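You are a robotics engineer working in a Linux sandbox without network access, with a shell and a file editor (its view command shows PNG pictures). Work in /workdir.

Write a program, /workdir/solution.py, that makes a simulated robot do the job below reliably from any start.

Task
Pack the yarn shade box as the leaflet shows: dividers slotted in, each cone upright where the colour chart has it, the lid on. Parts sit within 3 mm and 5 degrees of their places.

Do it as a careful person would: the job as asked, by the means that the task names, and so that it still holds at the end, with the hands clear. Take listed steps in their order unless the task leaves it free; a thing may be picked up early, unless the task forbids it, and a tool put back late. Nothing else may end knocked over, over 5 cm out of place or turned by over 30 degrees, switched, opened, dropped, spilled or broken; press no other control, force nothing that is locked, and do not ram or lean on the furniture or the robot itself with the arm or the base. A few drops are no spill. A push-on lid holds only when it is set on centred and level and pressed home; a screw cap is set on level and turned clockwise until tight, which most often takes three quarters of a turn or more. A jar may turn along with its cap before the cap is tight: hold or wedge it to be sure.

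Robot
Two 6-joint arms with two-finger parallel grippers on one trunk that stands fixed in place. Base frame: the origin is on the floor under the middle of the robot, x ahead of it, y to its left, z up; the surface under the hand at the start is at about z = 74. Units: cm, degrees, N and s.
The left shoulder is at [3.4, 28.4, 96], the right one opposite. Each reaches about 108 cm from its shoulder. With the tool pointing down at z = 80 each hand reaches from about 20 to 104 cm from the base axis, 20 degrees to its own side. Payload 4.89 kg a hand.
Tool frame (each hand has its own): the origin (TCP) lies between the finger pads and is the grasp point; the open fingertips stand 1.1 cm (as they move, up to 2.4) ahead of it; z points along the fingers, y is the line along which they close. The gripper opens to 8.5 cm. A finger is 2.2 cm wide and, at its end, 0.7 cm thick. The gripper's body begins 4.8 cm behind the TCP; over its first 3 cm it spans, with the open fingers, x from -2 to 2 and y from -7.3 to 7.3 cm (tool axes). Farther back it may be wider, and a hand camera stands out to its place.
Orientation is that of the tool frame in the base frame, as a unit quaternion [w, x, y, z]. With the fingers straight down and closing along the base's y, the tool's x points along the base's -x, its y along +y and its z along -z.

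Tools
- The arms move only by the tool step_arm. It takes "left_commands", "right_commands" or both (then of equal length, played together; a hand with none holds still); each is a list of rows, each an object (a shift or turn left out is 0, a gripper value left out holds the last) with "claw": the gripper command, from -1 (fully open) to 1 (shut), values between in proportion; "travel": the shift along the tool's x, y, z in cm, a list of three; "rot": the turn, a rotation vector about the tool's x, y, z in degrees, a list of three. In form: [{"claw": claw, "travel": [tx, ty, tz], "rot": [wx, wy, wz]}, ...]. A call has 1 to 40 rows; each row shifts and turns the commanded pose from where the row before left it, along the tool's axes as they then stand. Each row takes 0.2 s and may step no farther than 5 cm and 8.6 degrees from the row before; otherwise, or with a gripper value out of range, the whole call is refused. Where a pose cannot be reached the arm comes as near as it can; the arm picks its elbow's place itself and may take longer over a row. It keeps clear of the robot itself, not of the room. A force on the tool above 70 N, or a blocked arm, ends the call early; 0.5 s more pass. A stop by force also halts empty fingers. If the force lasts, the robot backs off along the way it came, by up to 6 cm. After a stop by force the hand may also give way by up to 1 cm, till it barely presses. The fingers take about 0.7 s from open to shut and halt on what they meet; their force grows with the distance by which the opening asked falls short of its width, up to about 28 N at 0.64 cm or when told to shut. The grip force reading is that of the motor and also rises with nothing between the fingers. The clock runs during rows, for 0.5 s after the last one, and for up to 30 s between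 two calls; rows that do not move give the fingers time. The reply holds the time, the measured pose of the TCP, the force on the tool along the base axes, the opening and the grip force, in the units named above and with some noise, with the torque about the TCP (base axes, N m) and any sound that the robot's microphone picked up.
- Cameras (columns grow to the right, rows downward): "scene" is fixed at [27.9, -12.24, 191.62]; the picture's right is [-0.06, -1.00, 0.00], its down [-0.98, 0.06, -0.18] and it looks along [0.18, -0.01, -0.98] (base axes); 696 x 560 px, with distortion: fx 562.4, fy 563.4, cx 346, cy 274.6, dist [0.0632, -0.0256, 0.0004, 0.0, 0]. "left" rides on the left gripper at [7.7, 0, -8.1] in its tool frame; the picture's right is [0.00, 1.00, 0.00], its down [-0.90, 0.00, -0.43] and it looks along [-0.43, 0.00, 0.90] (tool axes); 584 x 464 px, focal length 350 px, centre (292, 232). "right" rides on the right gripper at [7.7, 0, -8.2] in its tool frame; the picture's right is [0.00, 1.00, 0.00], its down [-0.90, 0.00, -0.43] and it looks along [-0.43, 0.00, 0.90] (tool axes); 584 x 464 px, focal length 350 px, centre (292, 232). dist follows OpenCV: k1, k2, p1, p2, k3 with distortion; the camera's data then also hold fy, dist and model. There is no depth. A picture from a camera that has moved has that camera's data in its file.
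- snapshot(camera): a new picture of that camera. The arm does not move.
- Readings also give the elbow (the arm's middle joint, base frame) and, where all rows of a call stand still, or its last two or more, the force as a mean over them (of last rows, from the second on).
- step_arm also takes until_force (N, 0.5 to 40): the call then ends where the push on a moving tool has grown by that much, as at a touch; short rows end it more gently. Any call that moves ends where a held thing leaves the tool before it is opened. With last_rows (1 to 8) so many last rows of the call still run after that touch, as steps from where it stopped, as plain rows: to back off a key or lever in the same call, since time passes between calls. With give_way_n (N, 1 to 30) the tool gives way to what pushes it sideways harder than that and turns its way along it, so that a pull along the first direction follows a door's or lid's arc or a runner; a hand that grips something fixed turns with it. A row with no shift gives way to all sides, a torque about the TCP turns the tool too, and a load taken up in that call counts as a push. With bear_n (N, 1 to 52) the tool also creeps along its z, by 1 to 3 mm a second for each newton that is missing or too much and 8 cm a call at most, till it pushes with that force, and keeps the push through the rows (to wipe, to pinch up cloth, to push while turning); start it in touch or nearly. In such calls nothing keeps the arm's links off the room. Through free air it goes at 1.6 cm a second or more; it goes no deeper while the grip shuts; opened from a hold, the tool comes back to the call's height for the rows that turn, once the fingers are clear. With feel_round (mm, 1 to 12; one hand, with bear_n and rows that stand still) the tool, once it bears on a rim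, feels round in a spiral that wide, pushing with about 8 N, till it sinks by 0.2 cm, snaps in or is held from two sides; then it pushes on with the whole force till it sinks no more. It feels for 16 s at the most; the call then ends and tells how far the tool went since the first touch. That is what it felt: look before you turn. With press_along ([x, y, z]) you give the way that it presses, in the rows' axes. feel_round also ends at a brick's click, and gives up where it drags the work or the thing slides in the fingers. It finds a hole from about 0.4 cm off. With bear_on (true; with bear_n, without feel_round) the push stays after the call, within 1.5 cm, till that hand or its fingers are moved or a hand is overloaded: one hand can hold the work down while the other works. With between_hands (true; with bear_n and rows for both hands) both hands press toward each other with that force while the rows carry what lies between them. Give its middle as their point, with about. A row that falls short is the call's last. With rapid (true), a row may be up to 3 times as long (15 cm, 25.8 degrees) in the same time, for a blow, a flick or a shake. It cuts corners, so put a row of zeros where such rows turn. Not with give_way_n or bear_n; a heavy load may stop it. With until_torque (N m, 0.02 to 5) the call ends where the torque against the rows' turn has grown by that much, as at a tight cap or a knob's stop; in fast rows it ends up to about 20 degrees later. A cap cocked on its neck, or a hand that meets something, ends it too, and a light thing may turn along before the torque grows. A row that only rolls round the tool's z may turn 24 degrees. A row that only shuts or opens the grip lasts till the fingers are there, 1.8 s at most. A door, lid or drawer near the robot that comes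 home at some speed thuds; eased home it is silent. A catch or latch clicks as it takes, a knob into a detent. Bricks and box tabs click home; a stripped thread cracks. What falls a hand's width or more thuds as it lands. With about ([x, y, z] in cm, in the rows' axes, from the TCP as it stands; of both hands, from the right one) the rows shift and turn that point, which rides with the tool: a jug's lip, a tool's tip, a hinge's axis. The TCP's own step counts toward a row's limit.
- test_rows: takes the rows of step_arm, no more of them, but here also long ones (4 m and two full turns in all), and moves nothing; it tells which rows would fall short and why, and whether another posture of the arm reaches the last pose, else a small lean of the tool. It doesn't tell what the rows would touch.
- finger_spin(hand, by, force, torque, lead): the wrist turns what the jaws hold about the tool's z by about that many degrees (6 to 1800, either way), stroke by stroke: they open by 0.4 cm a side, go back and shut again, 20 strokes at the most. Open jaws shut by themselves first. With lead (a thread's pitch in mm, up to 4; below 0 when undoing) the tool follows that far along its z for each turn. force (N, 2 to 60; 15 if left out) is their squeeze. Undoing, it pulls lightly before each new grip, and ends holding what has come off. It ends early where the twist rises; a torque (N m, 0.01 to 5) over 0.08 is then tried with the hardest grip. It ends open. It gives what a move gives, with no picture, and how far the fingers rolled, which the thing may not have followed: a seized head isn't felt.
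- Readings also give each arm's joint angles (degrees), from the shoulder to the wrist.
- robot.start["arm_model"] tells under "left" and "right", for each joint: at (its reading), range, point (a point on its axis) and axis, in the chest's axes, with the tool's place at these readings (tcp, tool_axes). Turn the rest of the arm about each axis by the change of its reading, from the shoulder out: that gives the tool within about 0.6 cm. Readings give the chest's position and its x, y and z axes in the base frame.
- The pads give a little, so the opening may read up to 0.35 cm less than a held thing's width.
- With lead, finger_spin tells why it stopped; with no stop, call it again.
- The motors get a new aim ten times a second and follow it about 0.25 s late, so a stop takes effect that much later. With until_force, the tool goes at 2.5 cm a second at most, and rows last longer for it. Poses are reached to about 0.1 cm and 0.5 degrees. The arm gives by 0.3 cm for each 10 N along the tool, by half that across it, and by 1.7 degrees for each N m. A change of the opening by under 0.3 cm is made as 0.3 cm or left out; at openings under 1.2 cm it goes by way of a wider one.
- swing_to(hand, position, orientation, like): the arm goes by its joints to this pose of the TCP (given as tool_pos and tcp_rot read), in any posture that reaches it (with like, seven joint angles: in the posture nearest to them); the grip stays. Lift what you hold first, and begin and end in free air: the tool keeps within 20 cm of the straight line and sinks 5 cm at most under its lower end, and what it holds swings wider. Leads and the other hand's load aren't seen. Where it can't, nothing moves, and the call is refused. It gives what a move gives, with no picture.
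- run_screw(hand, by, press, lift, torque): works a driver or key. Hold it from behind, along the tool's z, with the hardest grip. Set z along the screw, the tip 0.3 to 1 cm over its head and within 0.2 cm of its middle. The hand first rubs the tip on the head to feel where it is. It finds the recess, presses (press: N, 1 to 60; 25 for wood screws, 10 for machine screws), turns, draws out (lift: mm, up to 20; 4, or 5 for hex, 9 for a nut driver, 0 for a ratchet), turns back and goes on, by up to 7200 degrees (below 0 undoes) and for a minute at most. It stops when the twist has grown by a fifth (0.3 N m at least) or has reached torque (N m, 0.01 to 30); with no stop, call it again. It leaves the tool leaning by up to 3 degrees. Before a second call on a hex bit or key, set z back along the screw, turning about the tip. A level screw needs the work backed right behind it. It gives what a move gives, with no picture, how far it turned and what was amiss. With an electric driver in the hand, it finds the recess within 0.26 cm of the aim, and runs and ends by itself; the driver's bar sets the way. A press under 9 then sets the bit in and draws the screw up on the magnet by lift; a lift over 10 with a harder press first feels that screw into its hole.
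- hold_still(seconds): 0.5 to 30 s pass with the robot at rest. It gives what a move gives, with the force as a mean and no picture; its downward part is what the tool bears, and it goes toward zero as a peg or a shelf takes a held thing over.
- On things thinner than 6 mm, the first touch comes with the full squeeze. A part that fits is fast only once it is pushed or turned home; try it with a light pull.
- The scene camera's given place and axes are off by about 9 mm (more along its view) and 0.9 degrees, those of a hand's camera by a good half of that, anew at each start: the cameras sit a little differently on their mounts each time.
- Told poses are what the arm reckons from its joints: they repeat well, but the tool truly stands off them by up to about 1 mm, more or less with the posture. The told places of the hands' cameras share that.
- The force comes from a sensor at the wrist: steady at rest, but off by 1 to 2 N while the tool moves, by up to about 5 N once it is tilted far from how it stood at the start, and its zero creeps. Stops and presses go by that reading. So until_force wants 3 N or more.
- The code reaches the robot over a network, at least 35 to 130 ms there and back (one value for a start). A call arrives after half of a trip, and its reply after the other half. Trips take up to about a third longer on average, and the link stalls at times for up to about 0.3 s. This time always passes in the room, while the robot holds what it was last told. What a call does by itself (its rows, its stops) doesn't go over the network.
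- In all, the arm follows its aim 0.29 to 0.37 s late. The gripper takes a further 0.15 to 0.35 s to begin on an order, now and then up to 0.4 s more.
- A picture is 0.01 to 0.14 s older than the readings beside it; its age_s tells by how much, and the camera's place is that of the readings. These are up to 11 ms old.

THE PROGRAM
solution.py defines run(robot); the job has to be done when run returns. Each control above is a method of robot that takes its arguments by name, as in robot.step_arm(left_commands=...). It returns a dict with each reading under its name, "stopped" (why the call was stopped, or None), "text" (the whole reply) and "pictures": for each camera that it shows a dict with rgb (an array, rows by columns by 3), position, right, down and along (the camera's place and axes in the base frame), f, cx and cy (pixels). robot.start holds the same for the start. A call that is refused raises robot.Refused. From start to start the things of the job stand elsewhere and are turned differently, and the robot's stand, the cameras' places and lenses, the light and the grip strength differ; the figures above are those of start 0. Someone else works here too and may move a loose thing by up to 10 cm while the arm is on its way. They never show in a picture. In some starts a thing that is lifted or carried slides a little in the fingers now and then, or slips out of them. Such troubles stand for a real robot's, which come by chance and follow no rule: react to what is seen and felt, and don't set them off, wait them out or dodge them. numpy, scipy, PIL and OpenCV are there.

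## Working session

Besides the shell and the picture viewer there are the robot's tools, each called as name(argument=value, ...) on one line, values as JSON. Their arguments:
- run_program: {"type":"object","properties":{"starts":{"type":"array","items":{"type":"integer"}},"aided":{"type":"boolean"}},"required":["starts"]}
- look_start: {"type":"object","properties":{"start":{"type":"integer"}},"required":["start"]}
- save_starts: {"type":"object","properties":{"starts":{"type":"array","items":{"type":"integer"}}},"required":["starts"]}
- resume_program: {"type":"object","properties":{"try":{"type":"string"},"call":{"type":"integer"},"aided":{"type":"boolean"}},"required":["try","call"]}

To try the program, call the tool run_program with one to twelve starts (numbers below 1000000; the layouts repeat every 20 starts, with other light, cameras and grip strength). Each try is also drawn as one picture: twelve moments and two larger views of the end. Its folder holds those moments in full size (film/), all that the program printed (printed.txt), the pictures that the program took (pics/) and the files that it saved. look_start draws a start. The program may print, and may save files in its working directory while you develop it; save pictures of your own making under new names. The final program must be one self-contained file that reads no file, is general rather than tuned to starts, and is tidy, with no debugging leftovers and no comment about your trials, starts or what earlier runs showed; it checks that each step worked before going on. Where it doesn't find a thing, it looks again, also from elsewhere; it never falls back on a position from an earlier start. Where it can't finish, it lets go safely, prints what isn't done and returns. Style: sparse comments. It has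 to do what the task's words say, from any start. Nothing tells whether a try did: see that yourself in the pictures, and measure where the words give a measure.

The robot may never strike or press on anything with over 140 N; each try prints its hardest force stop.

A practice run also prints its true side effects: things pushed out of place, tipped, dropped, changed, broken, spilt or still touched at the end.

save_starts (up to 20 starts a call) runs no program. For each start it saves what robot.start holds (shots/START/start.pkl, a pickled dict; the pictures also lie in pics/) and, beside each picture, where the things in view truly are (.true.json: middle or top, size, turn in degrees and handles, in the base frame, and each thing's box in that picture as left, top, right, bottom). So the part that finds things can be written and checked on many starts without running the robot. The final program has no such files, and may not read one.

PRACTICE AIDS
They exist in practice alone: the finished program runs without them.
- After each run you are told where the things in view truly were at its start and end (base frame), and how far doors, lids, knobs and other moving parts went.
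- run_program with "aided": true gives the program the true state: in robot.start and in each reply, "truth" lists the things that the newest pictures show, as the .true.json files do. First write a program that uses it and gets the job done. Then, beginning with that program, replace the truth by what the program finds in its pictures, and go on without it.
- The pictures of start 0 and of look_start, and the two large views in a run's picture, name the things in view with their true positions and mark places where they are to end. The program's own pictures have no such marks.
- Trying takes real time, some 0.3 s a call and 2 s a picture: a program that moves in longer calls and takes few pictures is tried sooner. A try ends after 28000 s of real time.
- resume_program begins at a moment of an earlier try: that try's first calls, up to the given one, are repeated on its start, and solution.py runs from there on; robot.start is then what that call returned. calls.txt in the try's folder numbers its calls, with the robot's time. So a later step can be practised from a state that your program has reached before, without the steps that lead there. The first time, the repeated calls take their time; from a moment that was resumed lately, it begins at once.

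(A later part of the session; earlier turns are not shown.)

```bash
cd /workdir; cut -c1-24,37-190 runs/004_start0/printed.txt | sed 's/  */ /g' | head -54
```

```text
(0, 0, 10)(0, 0, 0) cmd [ 0. 0. 10. 0. 0. 0.] meas [ 0.02 0.01 10.03] [0. 0. 0.] [9.9, 9.0, 0.0, 114.5, 123.5, 90.0, 9.9] [-0.4, -0.4, 0.2] [0.05, -0.07, 0.0] 1.5 1.1
(0, 0, 0)(0, 0, 0) cmd [ 0. 0. 10. 0. 0. 0.] meas [ 0.02 0.01 10. ] [0. 0. 0.] [9.9, 8.9, 0.0, 114.6, 123.5, 90.0, 9.9] [-0.4, -0.1, 0.3] [0.02, -0.07, 0.0] 2.4 0.6
(0, 0, 0)(0, 0, 0) cmd [ 0. 0. 10. 0. 0. 0.] meas [ 0.02 0.01 10. ] [0. 0. 0.] [9.9, 8.9, 0.0, 114.6, 123.5, 90.0, 9.9] [-0.1, -0.5, 0.0] [0.07, -0.03, -0.01] 3.3 0.6
(0, 0, 0)(0, 0, 0) cmd [ 0. 0. 10. 0. 0. 0.] meas [ 0.02 0.01 10. ] [0. 0. 0.] [9.9, 8.9, 0.0, 114.6, 123.5, 90.0, 9.9] [-0.3, -0.5, 0.4] [0.06, -0.05, 0.0] 4.2 0.6
hold cmd [ 0. 0. 10. 0. 0. 0.] meas [ 0.02 0.01 10. ] [0. 0. 0.] [9.9, 8.9, 0.0, 114.6, 123.5, 90.0, 9.9] [-0.1, -0.5, 0.3] [0.07, -0.03, -0.01] 6.7 1.5
(0, 0.03, 0)(0, 0, 0) cmd [ 0. 0.03 10. 0. 0. 0. ] meas [ 0.02 0.01 10. ] [0. 0. 0.] [9.9, 8.9, 0.0, 114.6, 123.5, 90.0, 9.9] [-0.4, -0.7, 0.0] [0.09, -0.08, 0.
(0, 0.03, 0)(0, 0, 0) cmd [ 0. 0.06 10. 0. 0. 0. ] meas [ 0.02 0.01 10. ] [0. 0. 0.] [9.9, 8.9, 0.0, 114.6, 123.5, 90.0, 9.9] [-0.5, -0.5, 0.2] [0.07, -0.08, -0
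(0, 0.03, 0)(0, 0, 0) cmd [ 0. 0.09 10. 0. 0. 0. ] meas [ 0. 0.12 10.01] [0. 0. 0.] [10.0, 9.0, 0.0, 114.5, 123.5, 90.0, 10.0] [-0.3, -0.1, 0.1] [0.0, -0.04, 0
(0, 0.03, 0)(0, 0, 0) cmd [ 0. 0.12 10. 0. 0. 0. ] meas [ 0. 0.12 10.01] [0. 0. 0.] [10.0, 9.0, 0.0, 114.5, 123.5, 90.0, 10.0] [-0.2, -0.4, 0.3] [0.05, -0.03, 
(0, 0.03, 0)(0, 0, 0) cmd [ 0. 0.15 10. 0. 0. 0. ] meas [ 0. 0.12 10.01] [0. 0. 0.] [10.0, 9.0, 0.0, 114.5, 123.5, 90.0, 10.0] [-0.1, -0.5, -0.1] [0.05, -0.02,
(0, 0.03, 0)(0, 0, 0) cmd [ 0. 0.18 10. 0. 0. 0. ] meas [ 0. 0.19 10.02] [0. 0. 0.] [10.1, 9.1, 0.0, 114.4, 123.5, 90.0, 10.2] [-0.2, -0.4, -0.2] [0.05, -0.04,
(0, 0.03, 0)(0, 0, 0) cmd [ 0. 0.21 10. 0. 0. 0. ] meas [ 0. 0.19 10.03] [0. 0. 0.] [10.1, 9.1, 0.0, 114.4, 123.5, 90.0, 10.1] [-0.1, -0.4, 0.0] [0.05, -0.02, 
(0, 0.03, 0)(0, 0, 0) cmd [ 0. 0.24 10. 0. 0. 0. ] meas [ 0. 0.19 10.03] [0. 0. 0.] [10.1, 9.1, 0.0, 114.4, 123.5, 90.0, 10.1] [-0.3, -0.3, 0.0] [0.03, -0.05, 
(0, -0.03, 0)(0, 0, 0) cmd [ 0. 0.21 10. 0. 0. 0. ] meas [ 0. 0.19 10.03] [0. 0. 0.] [10.1, 9.1, 0.0, 114.4, 123.5, 90.0, 10.1] [-0.1, -0.3, 0.2] [0.03, -0.03, 
(0, -0.03, 0)(0, 0, 0) cmd [ 0. 0.18 10. 0. 0. 0. ] meas [ 0. 0.19 10.03] [0. 0. 0.] [10.1, 9.1, 0.0, 114.4, 123.5, 90.0, 10.1] [-0.5, -0.5, 0.0] [0.05, -0.09, 
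(0, -0.03, 0)(0, 0, 0) cmd [ 0. 0.15 10. 0. 0. 0. ] meas [ 0. 0.19 10.03] [0. 0. 0.] [10.1, 9.1, 0.0, 114.4, 123.5, 90.0, 10.1] [-0.1, -0.3, 0.0] [0.04, -0.03, 
(0, -0.03, 0)(0, 0, 0) cmd [ 0. 0.12 10. 0. 0. 0. ] meas [-0.01 0.1 10.02] [0. 0. 0.] [10.0, 9.0, 0.0, 114.5, 123.5, 90.0, 10.0] [-0.6, -0.3, -0.2] [0.03, -0.11,
(0, -0.03, 0)(0, 0, 0) cmd [ 0. 0.09 10. 0. 0. 0. ] meas [-0.01 0.11 10.02] [0. 0. 0.] [10.0, 9.0, 0.0, 114.5, 123.5, 90.0, 10.0] [-0.5, -0.1, -0.2] [0.0, -0.09, 
(0, -0.03, 0)(0, 0, 0) cmd [ 0. 0.06 10. 0. 0. 0. ] meas [-0.01 0.11 10.02] [0. 0. 0.] [10.0, 9.0, 0.0, 114.5, 123.5, 90.0, 10.0] [-0.2, -0.2, -0.1] [0.02, -0.04,
(0, -0.03, 0)(0, 0, 0) cmd [ 0. 0.03 10. 0. 0. 0. ] meas [ 0. 0.02 10.02] [0. 0. 0.] [9.9, 8.9, 0.0, 114.6, 123.5, 90.0, 9.9] [-0.3, 0.0, 0.0] [-0.01, -0.04, 0.
(0, -0.03, 0)(0, 0, 0) cmd [ 0. 0. 10. 0. 0. 0.] meas [ 0. 0.02 10.02] [0. 0. 0.] [9.9, 8.9, 0.0, 114.6, 123.5, 90.0, 9.9] [-0.2, -0.4, -0.5] [0.05, -0.03, 0.0] 20.9 0.6
(0, 0, 0)(0, 0, 0.15) cmd [ 0. 0. 10. 0. 0. 0.15] meas [ 0. 0.02 10.02] [0. 0. 0.] [9.9, 8.9, 0.0, 114.6, 123.5, 90.0, 9.9] [-0.2, -0.2, 0.0] [0.02, -0.03, 0.
(0, 0, 0)(0, 0, 0.15) cmd [ 0. 0. 10. 0. 0. 0.3] meas [ 0. 0.02 10.02] [0. 0. 0.] [9.9, 8.9, 0.0, 114.6, 123.5, 90.0, 9.9] [-0.4, -0.1, -0.4] [0.0, -0.06, 0.0] 22.
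(0, 0, 0)(0, 0, 0.15) cmd [ 0. 0. 10. 0. 0. 0.45] meas [ 0. 0.02 10.02] [0. 0. 0.46] [9.9, 8.9, 0.0, 114.6, 123.5, 90.0, 10.4] [-0.3, -0.2, -0.2] [0.02, -
(0, 0, 0)(0, 0, 0.15) cmd [ 0. 0. 10. 0. 0. 0.6] meas [ 0. 0.02 10.02] [0. 0. 0.46] [9.9, 8.9, 0.0, 114.6, 123.5, 90.0, 10.4] [-0.7, -0.4, -0.5] [0.05, -0.1, 0
(0, 0, 0)(0, 0, 0.15) cmd [ 0. 0. 10. 0. 0. 0.75] meas [ 0. 0.02 10.02] [0. 0. 0.46] [9.9, 8.9, 0.0, 114.6, 123.5, 90.0, 10.4] [-0.5, -0.3, -0.3] [0.03, -
(0, 0, 0)(0, 0, 0.15) cmd [ 0. 0. 10. 0. 0. 0.9] meas [ 0. 0.02 10.02] [0. 0. 1.03] [9.9, 8.9, 0.0, 114.6, 123.5, 90.0, 10.9] [0.2, -0.2, 0.0] [0.02, 0.04, 0.0
(0, 0, 0)(0, 0, 0.15) cmd [ 0. 0. 10. 0. 0. 1.05] meas [ 0. 0.02 10.02] [0. 0. 1.03] [9.9, 8.9, 0.0, 114.6, 123.5, 90.0, 10.9] [0.1, -0.4, -0.1] [0.04, 0.
(0, 0, 0)(0, 0, 0.15) cmd [ 0. 0. 10. 0. 0. 1.2] meas [ 0. 0.02 10.02] [0. 0. 1.03] [9.9, 8.9, 0.0, 114.6, 123.5, 90.0, 10.9] [-0.2, -0.3, 0.1] [0.03, -0.02, 0
(0, 0, 0)(0, 0, -0.15) cmd [ 0. 0. 10. 0. 0. 1.05] meas [ 0. 0.02 10.02] [0. 0. 1.03] [9.9, 8.9, 0.0, 114.6, 123.5, 90.0, 10.9] [-0.2, -0.2, 0.0] [0.02, -0
(0, 0, 0)(0, 0, -0.15) cmd [ 0. 0. 10. 0. 0. 0.9] meas [ 0. 0.02 10.02] [0. 0. 1.03] [9.9, 8.9, 0.0, 114.6, 123.5, 90.0, 10.9] [0.1, -0.3, -0.1] [0.03, 0.02, 0.
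(0, 0, 0)(0, 0, -0.15) cmd [ 0. 0. 10. 0. 0. 0.75] meas [ 0. 0.02 10.02] [0. 0. 1.03] [9.9, 8.9, 0.0, 114.6, 123.5, 90.0, 10.9] [0.0, -0.3, -0.4] [0.04, 0.
(0, 0, 0)(0, 0, -0.15) cmd [ 0. 0. 10. 0. 0. 0.6] meas [ 0. 0.02 10.02] [0. 0. 0.46] [9.9, 8.9, 0.0, 114.6, 123.5, 90.0, 10.4] [-0.3, -0.6, 0.0] [0.09, -0.04, 0
(0, 0, 0)(0, 0, -0.15) cmd [ 0. 0. 10. 0. 0. 0.45] meas [ 0. 0.02 10.02] [0. 0. 0.46] [9.9, 8.9, 0.0, 114.6, 123.5, 90.0, 10.4] [-0.2, -0.5, -0.2] [0.07, -
(0, 0, 0)(0, 0, -0.15) cmd [ 0. 0. 10. 0. 0. 0.3] meas [ 0. 0.02 10.02] [0. 0. 0.46] [9.9, 8.9, 0.0, 114.6, 123.5, 90.0, 10.4] [-0.3, -0.4, -0.4] [0.05, -0.04, 
(0, 0, 0)(0, 0, -0.15) cmd [ 0. 0. 10. 0. 0. 0.15] meas [ 0. 0.02 10.02] [0. 0. 0.] [9.9, 8.9, 0.0, 114.6, 123.5, 90.0, 9.9] [-0.2, -0.4, -0.2] [0.06, -0.03, -
(0, 0, 0)(0, 0, -0.15) cmd [ 0. 0. 10. 0. 0. -0.] meas [ 0. 0.02 10.02] [0. 0. 0.] [9.9, 8.9, 0.0, 114.6, 123.5, 90.0, 9.9] [-0.3, -0.3, 0.0] [0.03, -0.04, 0.01] 35.0 0.7
(0, 2, 0)(0, 0, 0) cmd [ 0. 2. 10. 0. 0. -0.] meas [0.05 2.03 9.98] [0. 0. 0.] [12.2, 10.0, 0.0, 113.2, 123.2, 90.0, 12.2] [-0.3, -0.7, 0.1] [0.11, -0.04, -0.01] 36.1 0.
(0, -2, 0)(0, 0, 0) cmd [ 0. 0. 10. 0. 0. -0.] meas [ 0. -0.02 9.99] [-0.11 0. 0. ] [9.9, 8.9, 0.0, 114.6, 123.5, 89.9, 9.9] [-0.3, 0.0, -0.7] [-0.02, -0.05, 0.0]
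(0, 2, 0)(0, 0, 0) cmd [ 0. 2. 10. 0. 0. -0.] meas [0.04 1.97 9.99] [0. 0. 0.] [12.2, 10.0, 0.0, 113.2, 123.2, 90.0, 12.2] [-0.2, -0.4, -0.1] [0.05, -0.03, 0.0] 38.2 0.8
(0, -2, 0)(0, 0, 0) cmd [ 0. 0. 10. 0. 0. -0.] meas [-0.02 0.01 10.01] [-0.11 0. 0. ] [9.9, 9.0, 0.0, 114.5, 123.5, 89.9, 9.9] [-0.1, -0.1, 0.1] [0.01, -0.01, -0.01
(0, 2, 0)(0, 0, 0) cmd [ 0. 2. 10. 0. 0. -0.] meas [0.05 2. 9.97] [0. 0. 0.] [12.2, 10.0, 0.0, 113.2, 123.2, 90.0, 12.2] [-0.2, -0.6, -0.2] [0.09, -0.04, 0.0] 40.4 0.8
(0, -2, 0)(0, 0, 0) cmd [ 0. 0. 10. 0. 0. -0.] meas [0.06 0. 9.98] [-0.11 0. 0. ] [9.9, 8.8, 0.0, 114.7, 123.5, 89.9, 9.9] [0.0, -0.2, -0.4] [0.02, -0.01, 0.0] 41.
(0, 0, -3)(0, 0, 0) cmd [ 0. 0. 7. 0. 0. -0.] meas [ 0.05 -0.03 6.97] [0. 0. 0.] [9.9, 6.5, 0.0, 112.2, 118.8, 90.0, 9.9] [-0.5, -0.2, -0.8] [0.03, -0.08, -0.01] 42.6 0
(0, 0, 3)(0, 0, 0) cmd [ 0. 0. 10. 0. 0. -0.] meas [ 0.01 -0.02 10.02] [0. 0. 0.] [9.9, 8.9, 0.0, 114.6, 123.5, 90.0, 9.9] [-0.3, -0.5, 0.3] [0.07, -0.04, 0.0] 43.7 0.8
(0, 0, -3)(0, 0, 0) cmd [ 0. 0. 7. 0. 0. -0.] meas [ 0.03 -0.02 6.92] [ 0. -0.11 0. ] [9.9, 6.5, 0.0, 112.1, 118.7, 90.0, 9.9] [-0.3, -0.2, -0.5] [0.01, -0.04, -0.0
(0, 0, 3)(0, 0, 0) cmd [ 0. 0. 10. 0. 0. -0.] meas [ 0.04 -0.03 9.97] [0. 0. 0.] [9.9, 8.9, 0.0, 114.6, 123.4, 90.0, 9.9] [0.0, -0.1, -0.1] [0.0, -0.01, 0.0] 45.8 0.8
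(0, 0, -3)(0, 0, 0) cmd [ 0. 0. 7. 0. 0. -0.] meas [ 0.02 -0.05 6.95] [0. 0. 0.] [9.9, 6.6, 0.0, 112.1, 118.7, 90.0, 9.9] [-0.2, -0.4, -0.3] [0.06, -0.02, -0.01] 46.9 0
(0, 0, 3)(0, 0, 0) cmd [ 0. 0. 10. 0. 0. -0.] meas [ 0.03 -0.03 9.97] [0. 0. 0.] [9.9, 8.9, 0.0, 114.6, 123.4, 90.0, 9.9] [-0.3, -0.1, 0.5] [0.02, -0.04, -0.01] 48.0 0.
(0, 0, -3)(0, 0, 0) cmd [ 0. 0. 7. 0. 0. -0.] meas [ 0.04 -0.04 6.98] [0. 0. 0.] [9.8, 6.6, 0.0, 112.2, 118.7, 90.0, 9.9] [-0.1, -0.2, -0.7] [0.03, -0.02, -0.01] 50.7 1
(0, 0, 3)(0, 0, 0) cmd [ 0. 0. 10. 0. 0. -0.] meas [ 0.04 -0.03 9.98] [0. 0. 0.] [9.8, 8.9, 0.0, 114.6, 123.5, 90.0, 9.9] [-0.3, -0.1, 0.5] [0.02, -0.06, 0.0] 53.4 2.4
(0, 0, -3)(0, 0, 0) cmd [ 0. 0. 7. 0. 0. -0.] meas [ 0.04 -0.03 6.94] [0. 0. 0.] [9.8, 6.6, 0.0, 112.2, 118.8, 90.0, 9.9] [-0.9, -0.2, -0.4] [0.03, -0.14, -0.01] 56.0 2
(0, 0, 3)(0, 0, 0) cmd [ 0. 0. 10. 0. 0. -0.] meas [ 0.03 -0.03 9.99] [0. 0. 0.] [9.8, 8.9, 0.0, 114.6, 123.5, 90.0, 9.9] [-0.9, 0.0, -0.3] [0.0, -0.14, 0.0] 58.7 2.3
(0, 0, 0)(0, 0, 5) cmd [ 0. 0. 10. 0. 0. 5.] meas [ 0.03 -0.03 9.98] [0. 0. 5.16] [9.8, 8.8, 0.0, 114.6, 123.5, 90.0, 15.0] [-0.1, -0.5, 0.2] [0.07, -0.02, 0.0] 59
```

```bash
cd /workdir; cat > dev/geo.py <<'E'
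import numpy as np, cv2, pickle, sys
from scipy.spatial.transform import Rotation as Rot
from scipy.optimize import least_squares
from scipy.ndimage import map_coordinates
np.set_printoptions(suppress=True,linewidth=200,precision=3)
log=pickle.load(open('runs/003_start0/log.pkl','rb'))
def campose(pic,d):
    R=np.stack([pic['right'],pic['down'],pic['along']],1)
    return np.array(pic['position'])+R@d[:3], R@Rot.from_rotvec(np.radians(d[3:6])).as_matrix()
def proj(pic,d,P):
    c,R=campose(pic,d); q=(P-c)@R
    return q[...,:2]/q[...,2:]*pic['f']+[pic['cx'],pic['cy']]
def rz(a): a=np.radians(a); return np.array([[np.cos(a),-np.sin(a),0],[np.sin(a),np.cos(a),0],[0,0,1]])
def boxpts(m):
    x,y,yaw,z,ao,bo,ai,bi=m
    P=[];N=[];S=[]
    t=np.linspace(-.92,.92,40)
    for a,b,pol in((ao,bo,-1),(ai,bi,1)):
        for s in(-1,1):
            P+= [np.c_[t*ai,0*t+s*b,0*t], np.c_[0*t+s*a,t*bi,0*t]]
            N+= [np.tile([0,s*pol,0],(40,1)),np.tile([s*pol,0,0],(40,1))]
    R=rz(yaw)
    return np.vstack(P)@R.T+[x,y,z], np.vstack(N)@R.T
def meas(pic,d,P,N,rng):
    g=cv2.GaussianBlur(pic['rgb'].astype(np.float32)[...,0],(0,0),0.7)
    T=np.cross(N,[0,0,1])
    u=proj(pic,d,P); t=proj(pic,d,P+T*.1)-u; t/=np.linalg.norm(t,axis=1)[:,None]
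    n=np.c_[-t[:,1],t[:,0]]; n*=np.sign(((proj(pic,d,P+N*.1)-u)*n).sum(1))[:,None]
    s=np.arange(-rng-1,rng+1.01,.25)
    pr=0
    for k in(-2,-1,0,1,2):
        q=u[:,None]+s[None,:,None]*n[:,None]+k*t[:,None]
        pr=pr+map_coordinates(g,[q[...,1]-OFF,q[...,0]-OFF],order=1)/5
    gr=(pr[:,6:]-pr[:,:-6])/1.5; ss=s[3:-3]
    i=gr[:,1:-1].argmax(1)+1; r=np.arange(len(i))
    a,b,c=gr[r,i-1],gr[r,i],gr[r,i+1]
    off=ss[i]+np.clip(.25*.5*(a-c)/(a-2*b+c-1e-9),-.25,.25)
    ok=(b>8)&(u[:,0]>5)&(u[:,0]<578)&(u[:,1]>5)&(u[:,1]<458)&~((u[:,1]>298)&(abs(u[:,0]-282)>120))
    return u+off[:,None]*n,n,ok
OFF=0.5
if __name__=='__main__':
  for OFF in (0.5,):
    views=[l['pic'] for l in log if l['tag'].startswith('box')]
    x=np.r_[np.zeros(6),59.3,-5.9,-112,78.4,12.1,9.2,11.3,8.4]
    for rng in(14,8,4,2,2):
        P,N=boxpts(x[6:])
        M=[meas(p,x[:6],P,N,rng) for p in views]
        def res(x):
            P,N=boxpts(x[6:])
            return np.concatenate([((proj(p,x[:6],P)-u)*n).sum(1)[ok] for p,(u,n,ok) in zip(views,M)]+[(x[9:10]-78.4)*0.1])
        s=least_squares(res,x,loss='soft_l1',f_scale=.3); x=s.x
        print(rng,x,np.median(abs(s.fun)))
    P,N=boxpts(x[6:])
    for p,(u,n,ok) in zip(views,M):
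        r=((proj(p,x[:6],P)-u)*n).sum(1)
        def res(v):
            P,N=boxpts(np.r_[v,x[10:]]); return ((proj(p,x[:6],P)-u)*n).sum(1)[ok]
        s=least_squares(res,x[6:10],loss='soft_l1',f_scale=.3)
        print(ok.sum(),np.median(abs(r[ok])).round(2),s.x-x[6:10],np.median(abs(s.fun)).round(2))
    np.save('dev/cal0.npy',x)
    for s in range(4):
        st=pickle.load(open(f'shots/{s}/start.pkl','rb'))
        for h in('left','right'):
            q=st[h+'_tcp_rot'];R=Rot.from_quat(q[1:]+q[:1]).as_matrix();p=st['pictures'][h]
            print(R.T@(p['position']-np.array(st[h+'_tool_pos'])),np.degrees(np.arctan2(*(R.T@p['along'])[[0,2]])), R.T@p['right'])
E
python3 dev/geo.py
```

```text
14 [   0.338   -0.212    0.25    -0.261    0.01    -0.264   59.323   -5.99  -112.163   78.373   12.048    9.168   11.344    8.466] 0.1494834986751229
8 [   0.341   -0.218    0.259   -0.274    0.005   -0.261   59.322   -5.991 -112.173   78.371   12.045    9.166   11.342    8.465] 0.1484035158478375
4 [   0.34    -0.219    0.255   -0.276    0.006   -0.263   59.322   -5.991 -112.167   78.37    12.047    9.167   11.342    8.467] 0.14890222520046498
2 [   0.34    -0.22     0.26    -0.278    0.006   -0.263   59.322   -5.991 -112.167   78.37    12.045    9.165   11.339    8.465] 0.14644131029042387
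2 [   0.34    -0.22     0.26    -0.278    0.007   -0.263   59.322   -5.991 -112.167   78.37    12.045    9.165   11.339    8.465] 0.14640301953737128
296 0.14 [-0.015  0.006 -0.008 -0.032] 0.06
298 0.11 [-0.001  0.     0.004 -0.012] 0.08
320 0.11 [-0.005 -0.022 -0.009  0.009] 0.08
318 0.33 [ 0.022  0.026 -0.036  0.027] 0.06
300 0.13 [-0.    -0.007  0.027  0.02 ] 0.08
320 0.21 [ 0.001 -0.028  0.027 -0.001] 0.07
260 0.14 [ 0.004  0.012 -0.003 -0.004] 0.08
320 0.15 [-0.014  0.012  0.02   0.003] 0.08
[ 7.696  0.014 -8.215] -25.447161784183816 [-0.     1.    -0.002]
[ 7.69 -0.08 -8.23] -25.447826428935002 [-0.001  1.    -0.001]
[ 7.66  0.05 -8.2 ] -25.55030159794942 [0. 1. 0.]
[ 7.67 -0.12 -8.21] -25.545132069801433 [ 0.     1.    -0.001]
[ 7.724 -0.06  -8.215] -25.435710077120422 [0.001 1.    0.001]
[ 7.74  0.09 -8.24] -25.535022016571375 [0.001 1.    0.001]
[ 7.75  0.01 -8.16] -25.488719412208837 [-0.  1.  0.]
[ 7.733 -0.075 -8.186] -25.504911218971422 [0.001 1.    0.001]
```

```bash
cd /workdir; cat > dev/dims.py <<'E'
from geo import *
x=np.load('dev/cal0.npy'); d=x[:6]
V=[l['pic'] for l in log]
def plane(pic,O,U,W,ur,wr,res):
    u=np.arange(ur[0],ur[1],res);w=np.arange(wr[1],wr[0],-res)
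    P=np.array(O)+u[None,:,None]*np.array(U)+w[:,None,None]*np.array(W)
    q=(proj(pic,d,P)-.5).astype(np.float32)
    im=cv2.remap(pic['rgb'][...,::-1].copy(),q[...,0],q[...,1],cv2.INTER_CUBIC)
    im=np.clip(im*1.3,0,255).astype(np.uint8)
    for k in range(int(np.ceil(ur[0])),int(ur[1])+1):
        c=int(round((k-ur[0])/res)); im[::6,min(c,im.shape[1]-1)]=(0,255,255); cv2.putText(im,str(k),(c+2,12),0,.4,(0,255,255))
    for k in range(int(np.ceil(wr[0])),int(wr[1])+1):
        c=int(round((wr[1]-k)/res)); im[min(c,im.shape[0]-1),::6]=(0,255,255); cv2.putText(im,str(k),(2,c-2),0,.4,(0,255,255))
    return im
def tri(obs):
    A=0;b=0
    for i,u in obs:
        c,R=campose(V[i],d); v=R@[(u[0]-292)/350,(u[1]-232)/350,1]; v/=np.linalg.norm(v)
        M=np.eye(3)-np.outer(v,v);A=A+M;b=b+M@c
    return np.linalg.solve(A,b)
def m(px,py): return ((px%642.4)/1.1,(py%510.4)/1.1)
print('lid corners',tri([(13,m(459,644)),(14,m(1119,660)),(15,m(1711,867))]),tri([(13,m(82,646)),(14,m(700,664)),(15,m(1752,535))]),tri([(13,m(428,873)),(14,m(1064,842)),(15,m(1494,870))]))
print('knob',tri([(13,m(275,790)),(14,m(921,796)),(15,m(1595,747))]))
print('lid foot',tri([(13,m(432,632)),(14,m(1094,613))]))
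print('leaflet top',tri([(16,m(461,1428)),(17,m(1070,1516))]),'foot',tri([(16,m(433,1173)),(17,m(1060,1083)),(18,m(1877,1083))]))
R=rz(-91)
a=plane(V[9],[35.8-.15,-34.6,74],R[:,0],[0,0,1],(-13,13),(-.5,5),.02)
b=plane(V[11],[47.8+.15,-34.75,74],R[:,0],[0,0,1],(-13,13),(-.5,5),.02)
c=plane(V[9],[44.8-.15,-34.75,74],R[:,0],[0,0,1],(-13,13),(-.5,5),.02)
R=rz(x[8])
e=plane(V[6],[x[6],x[7],x[9]],R[:,0],R[:,1],(-13,13),(-4,4),.02)
f=plane(V[7],[x[6],x[7],74]+R[:,1]*-9.17,R[:,0],[0,0,1],(-13,13),(-.5,5),.02)
cv2.imwrite('dev/a.png',np.vstack([a,b,c,e,f]))
if __name__=='__main__':
    K=tri([(13,m(275,790)),(14,m(921,796)),(15,m(1595,747))])
    a=plane(V[9],[K[0],K[1],80],[0,1,0],[0,0,1],(-3,3),(0,5),.01)
    b=plane(V[14],[K[0],K[1],80],[0,1,0],[0,0,1],(-3,3),(0,5),.01)
    c=plane(V[15],K,[0,1,0],[1,0,0],(-3,3),(-2.5,2.5),.01)
    a2=plane(V[2],[55.9,17.85,74],[1,0,0],[0,0,1],(-3,3),(-.5,7),.01)
    b2=plane(V[0],[55.9,17.85,74],[1,0,0],[0,0,1],(-3,3),(-.5,7),.01)
    c2=plane(V[0],[55.9,17.85,80],[1,0,0],[0,1,0],(-3,3),(-3.75,3.75),.01)
    cv2.imwrite('dev/b.png',np.vstack([np.hstack([a,b,c]),np.hstack([a2,b2,c2])]))
E
python3 dev/dims.py
```

```text
lid corners [ 56.571 -25.639  80.521] [ 56.963 -50.507  80.347] [ 75.432 -25.401  80.766]
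knob [ 66.401 -37.885  82.732]
lid foot [ 56.552 -25.7    74.202]
leaflet top [ 92.454 -11.113 100.788] foot [ 78.579 -10.54   74.055]
```

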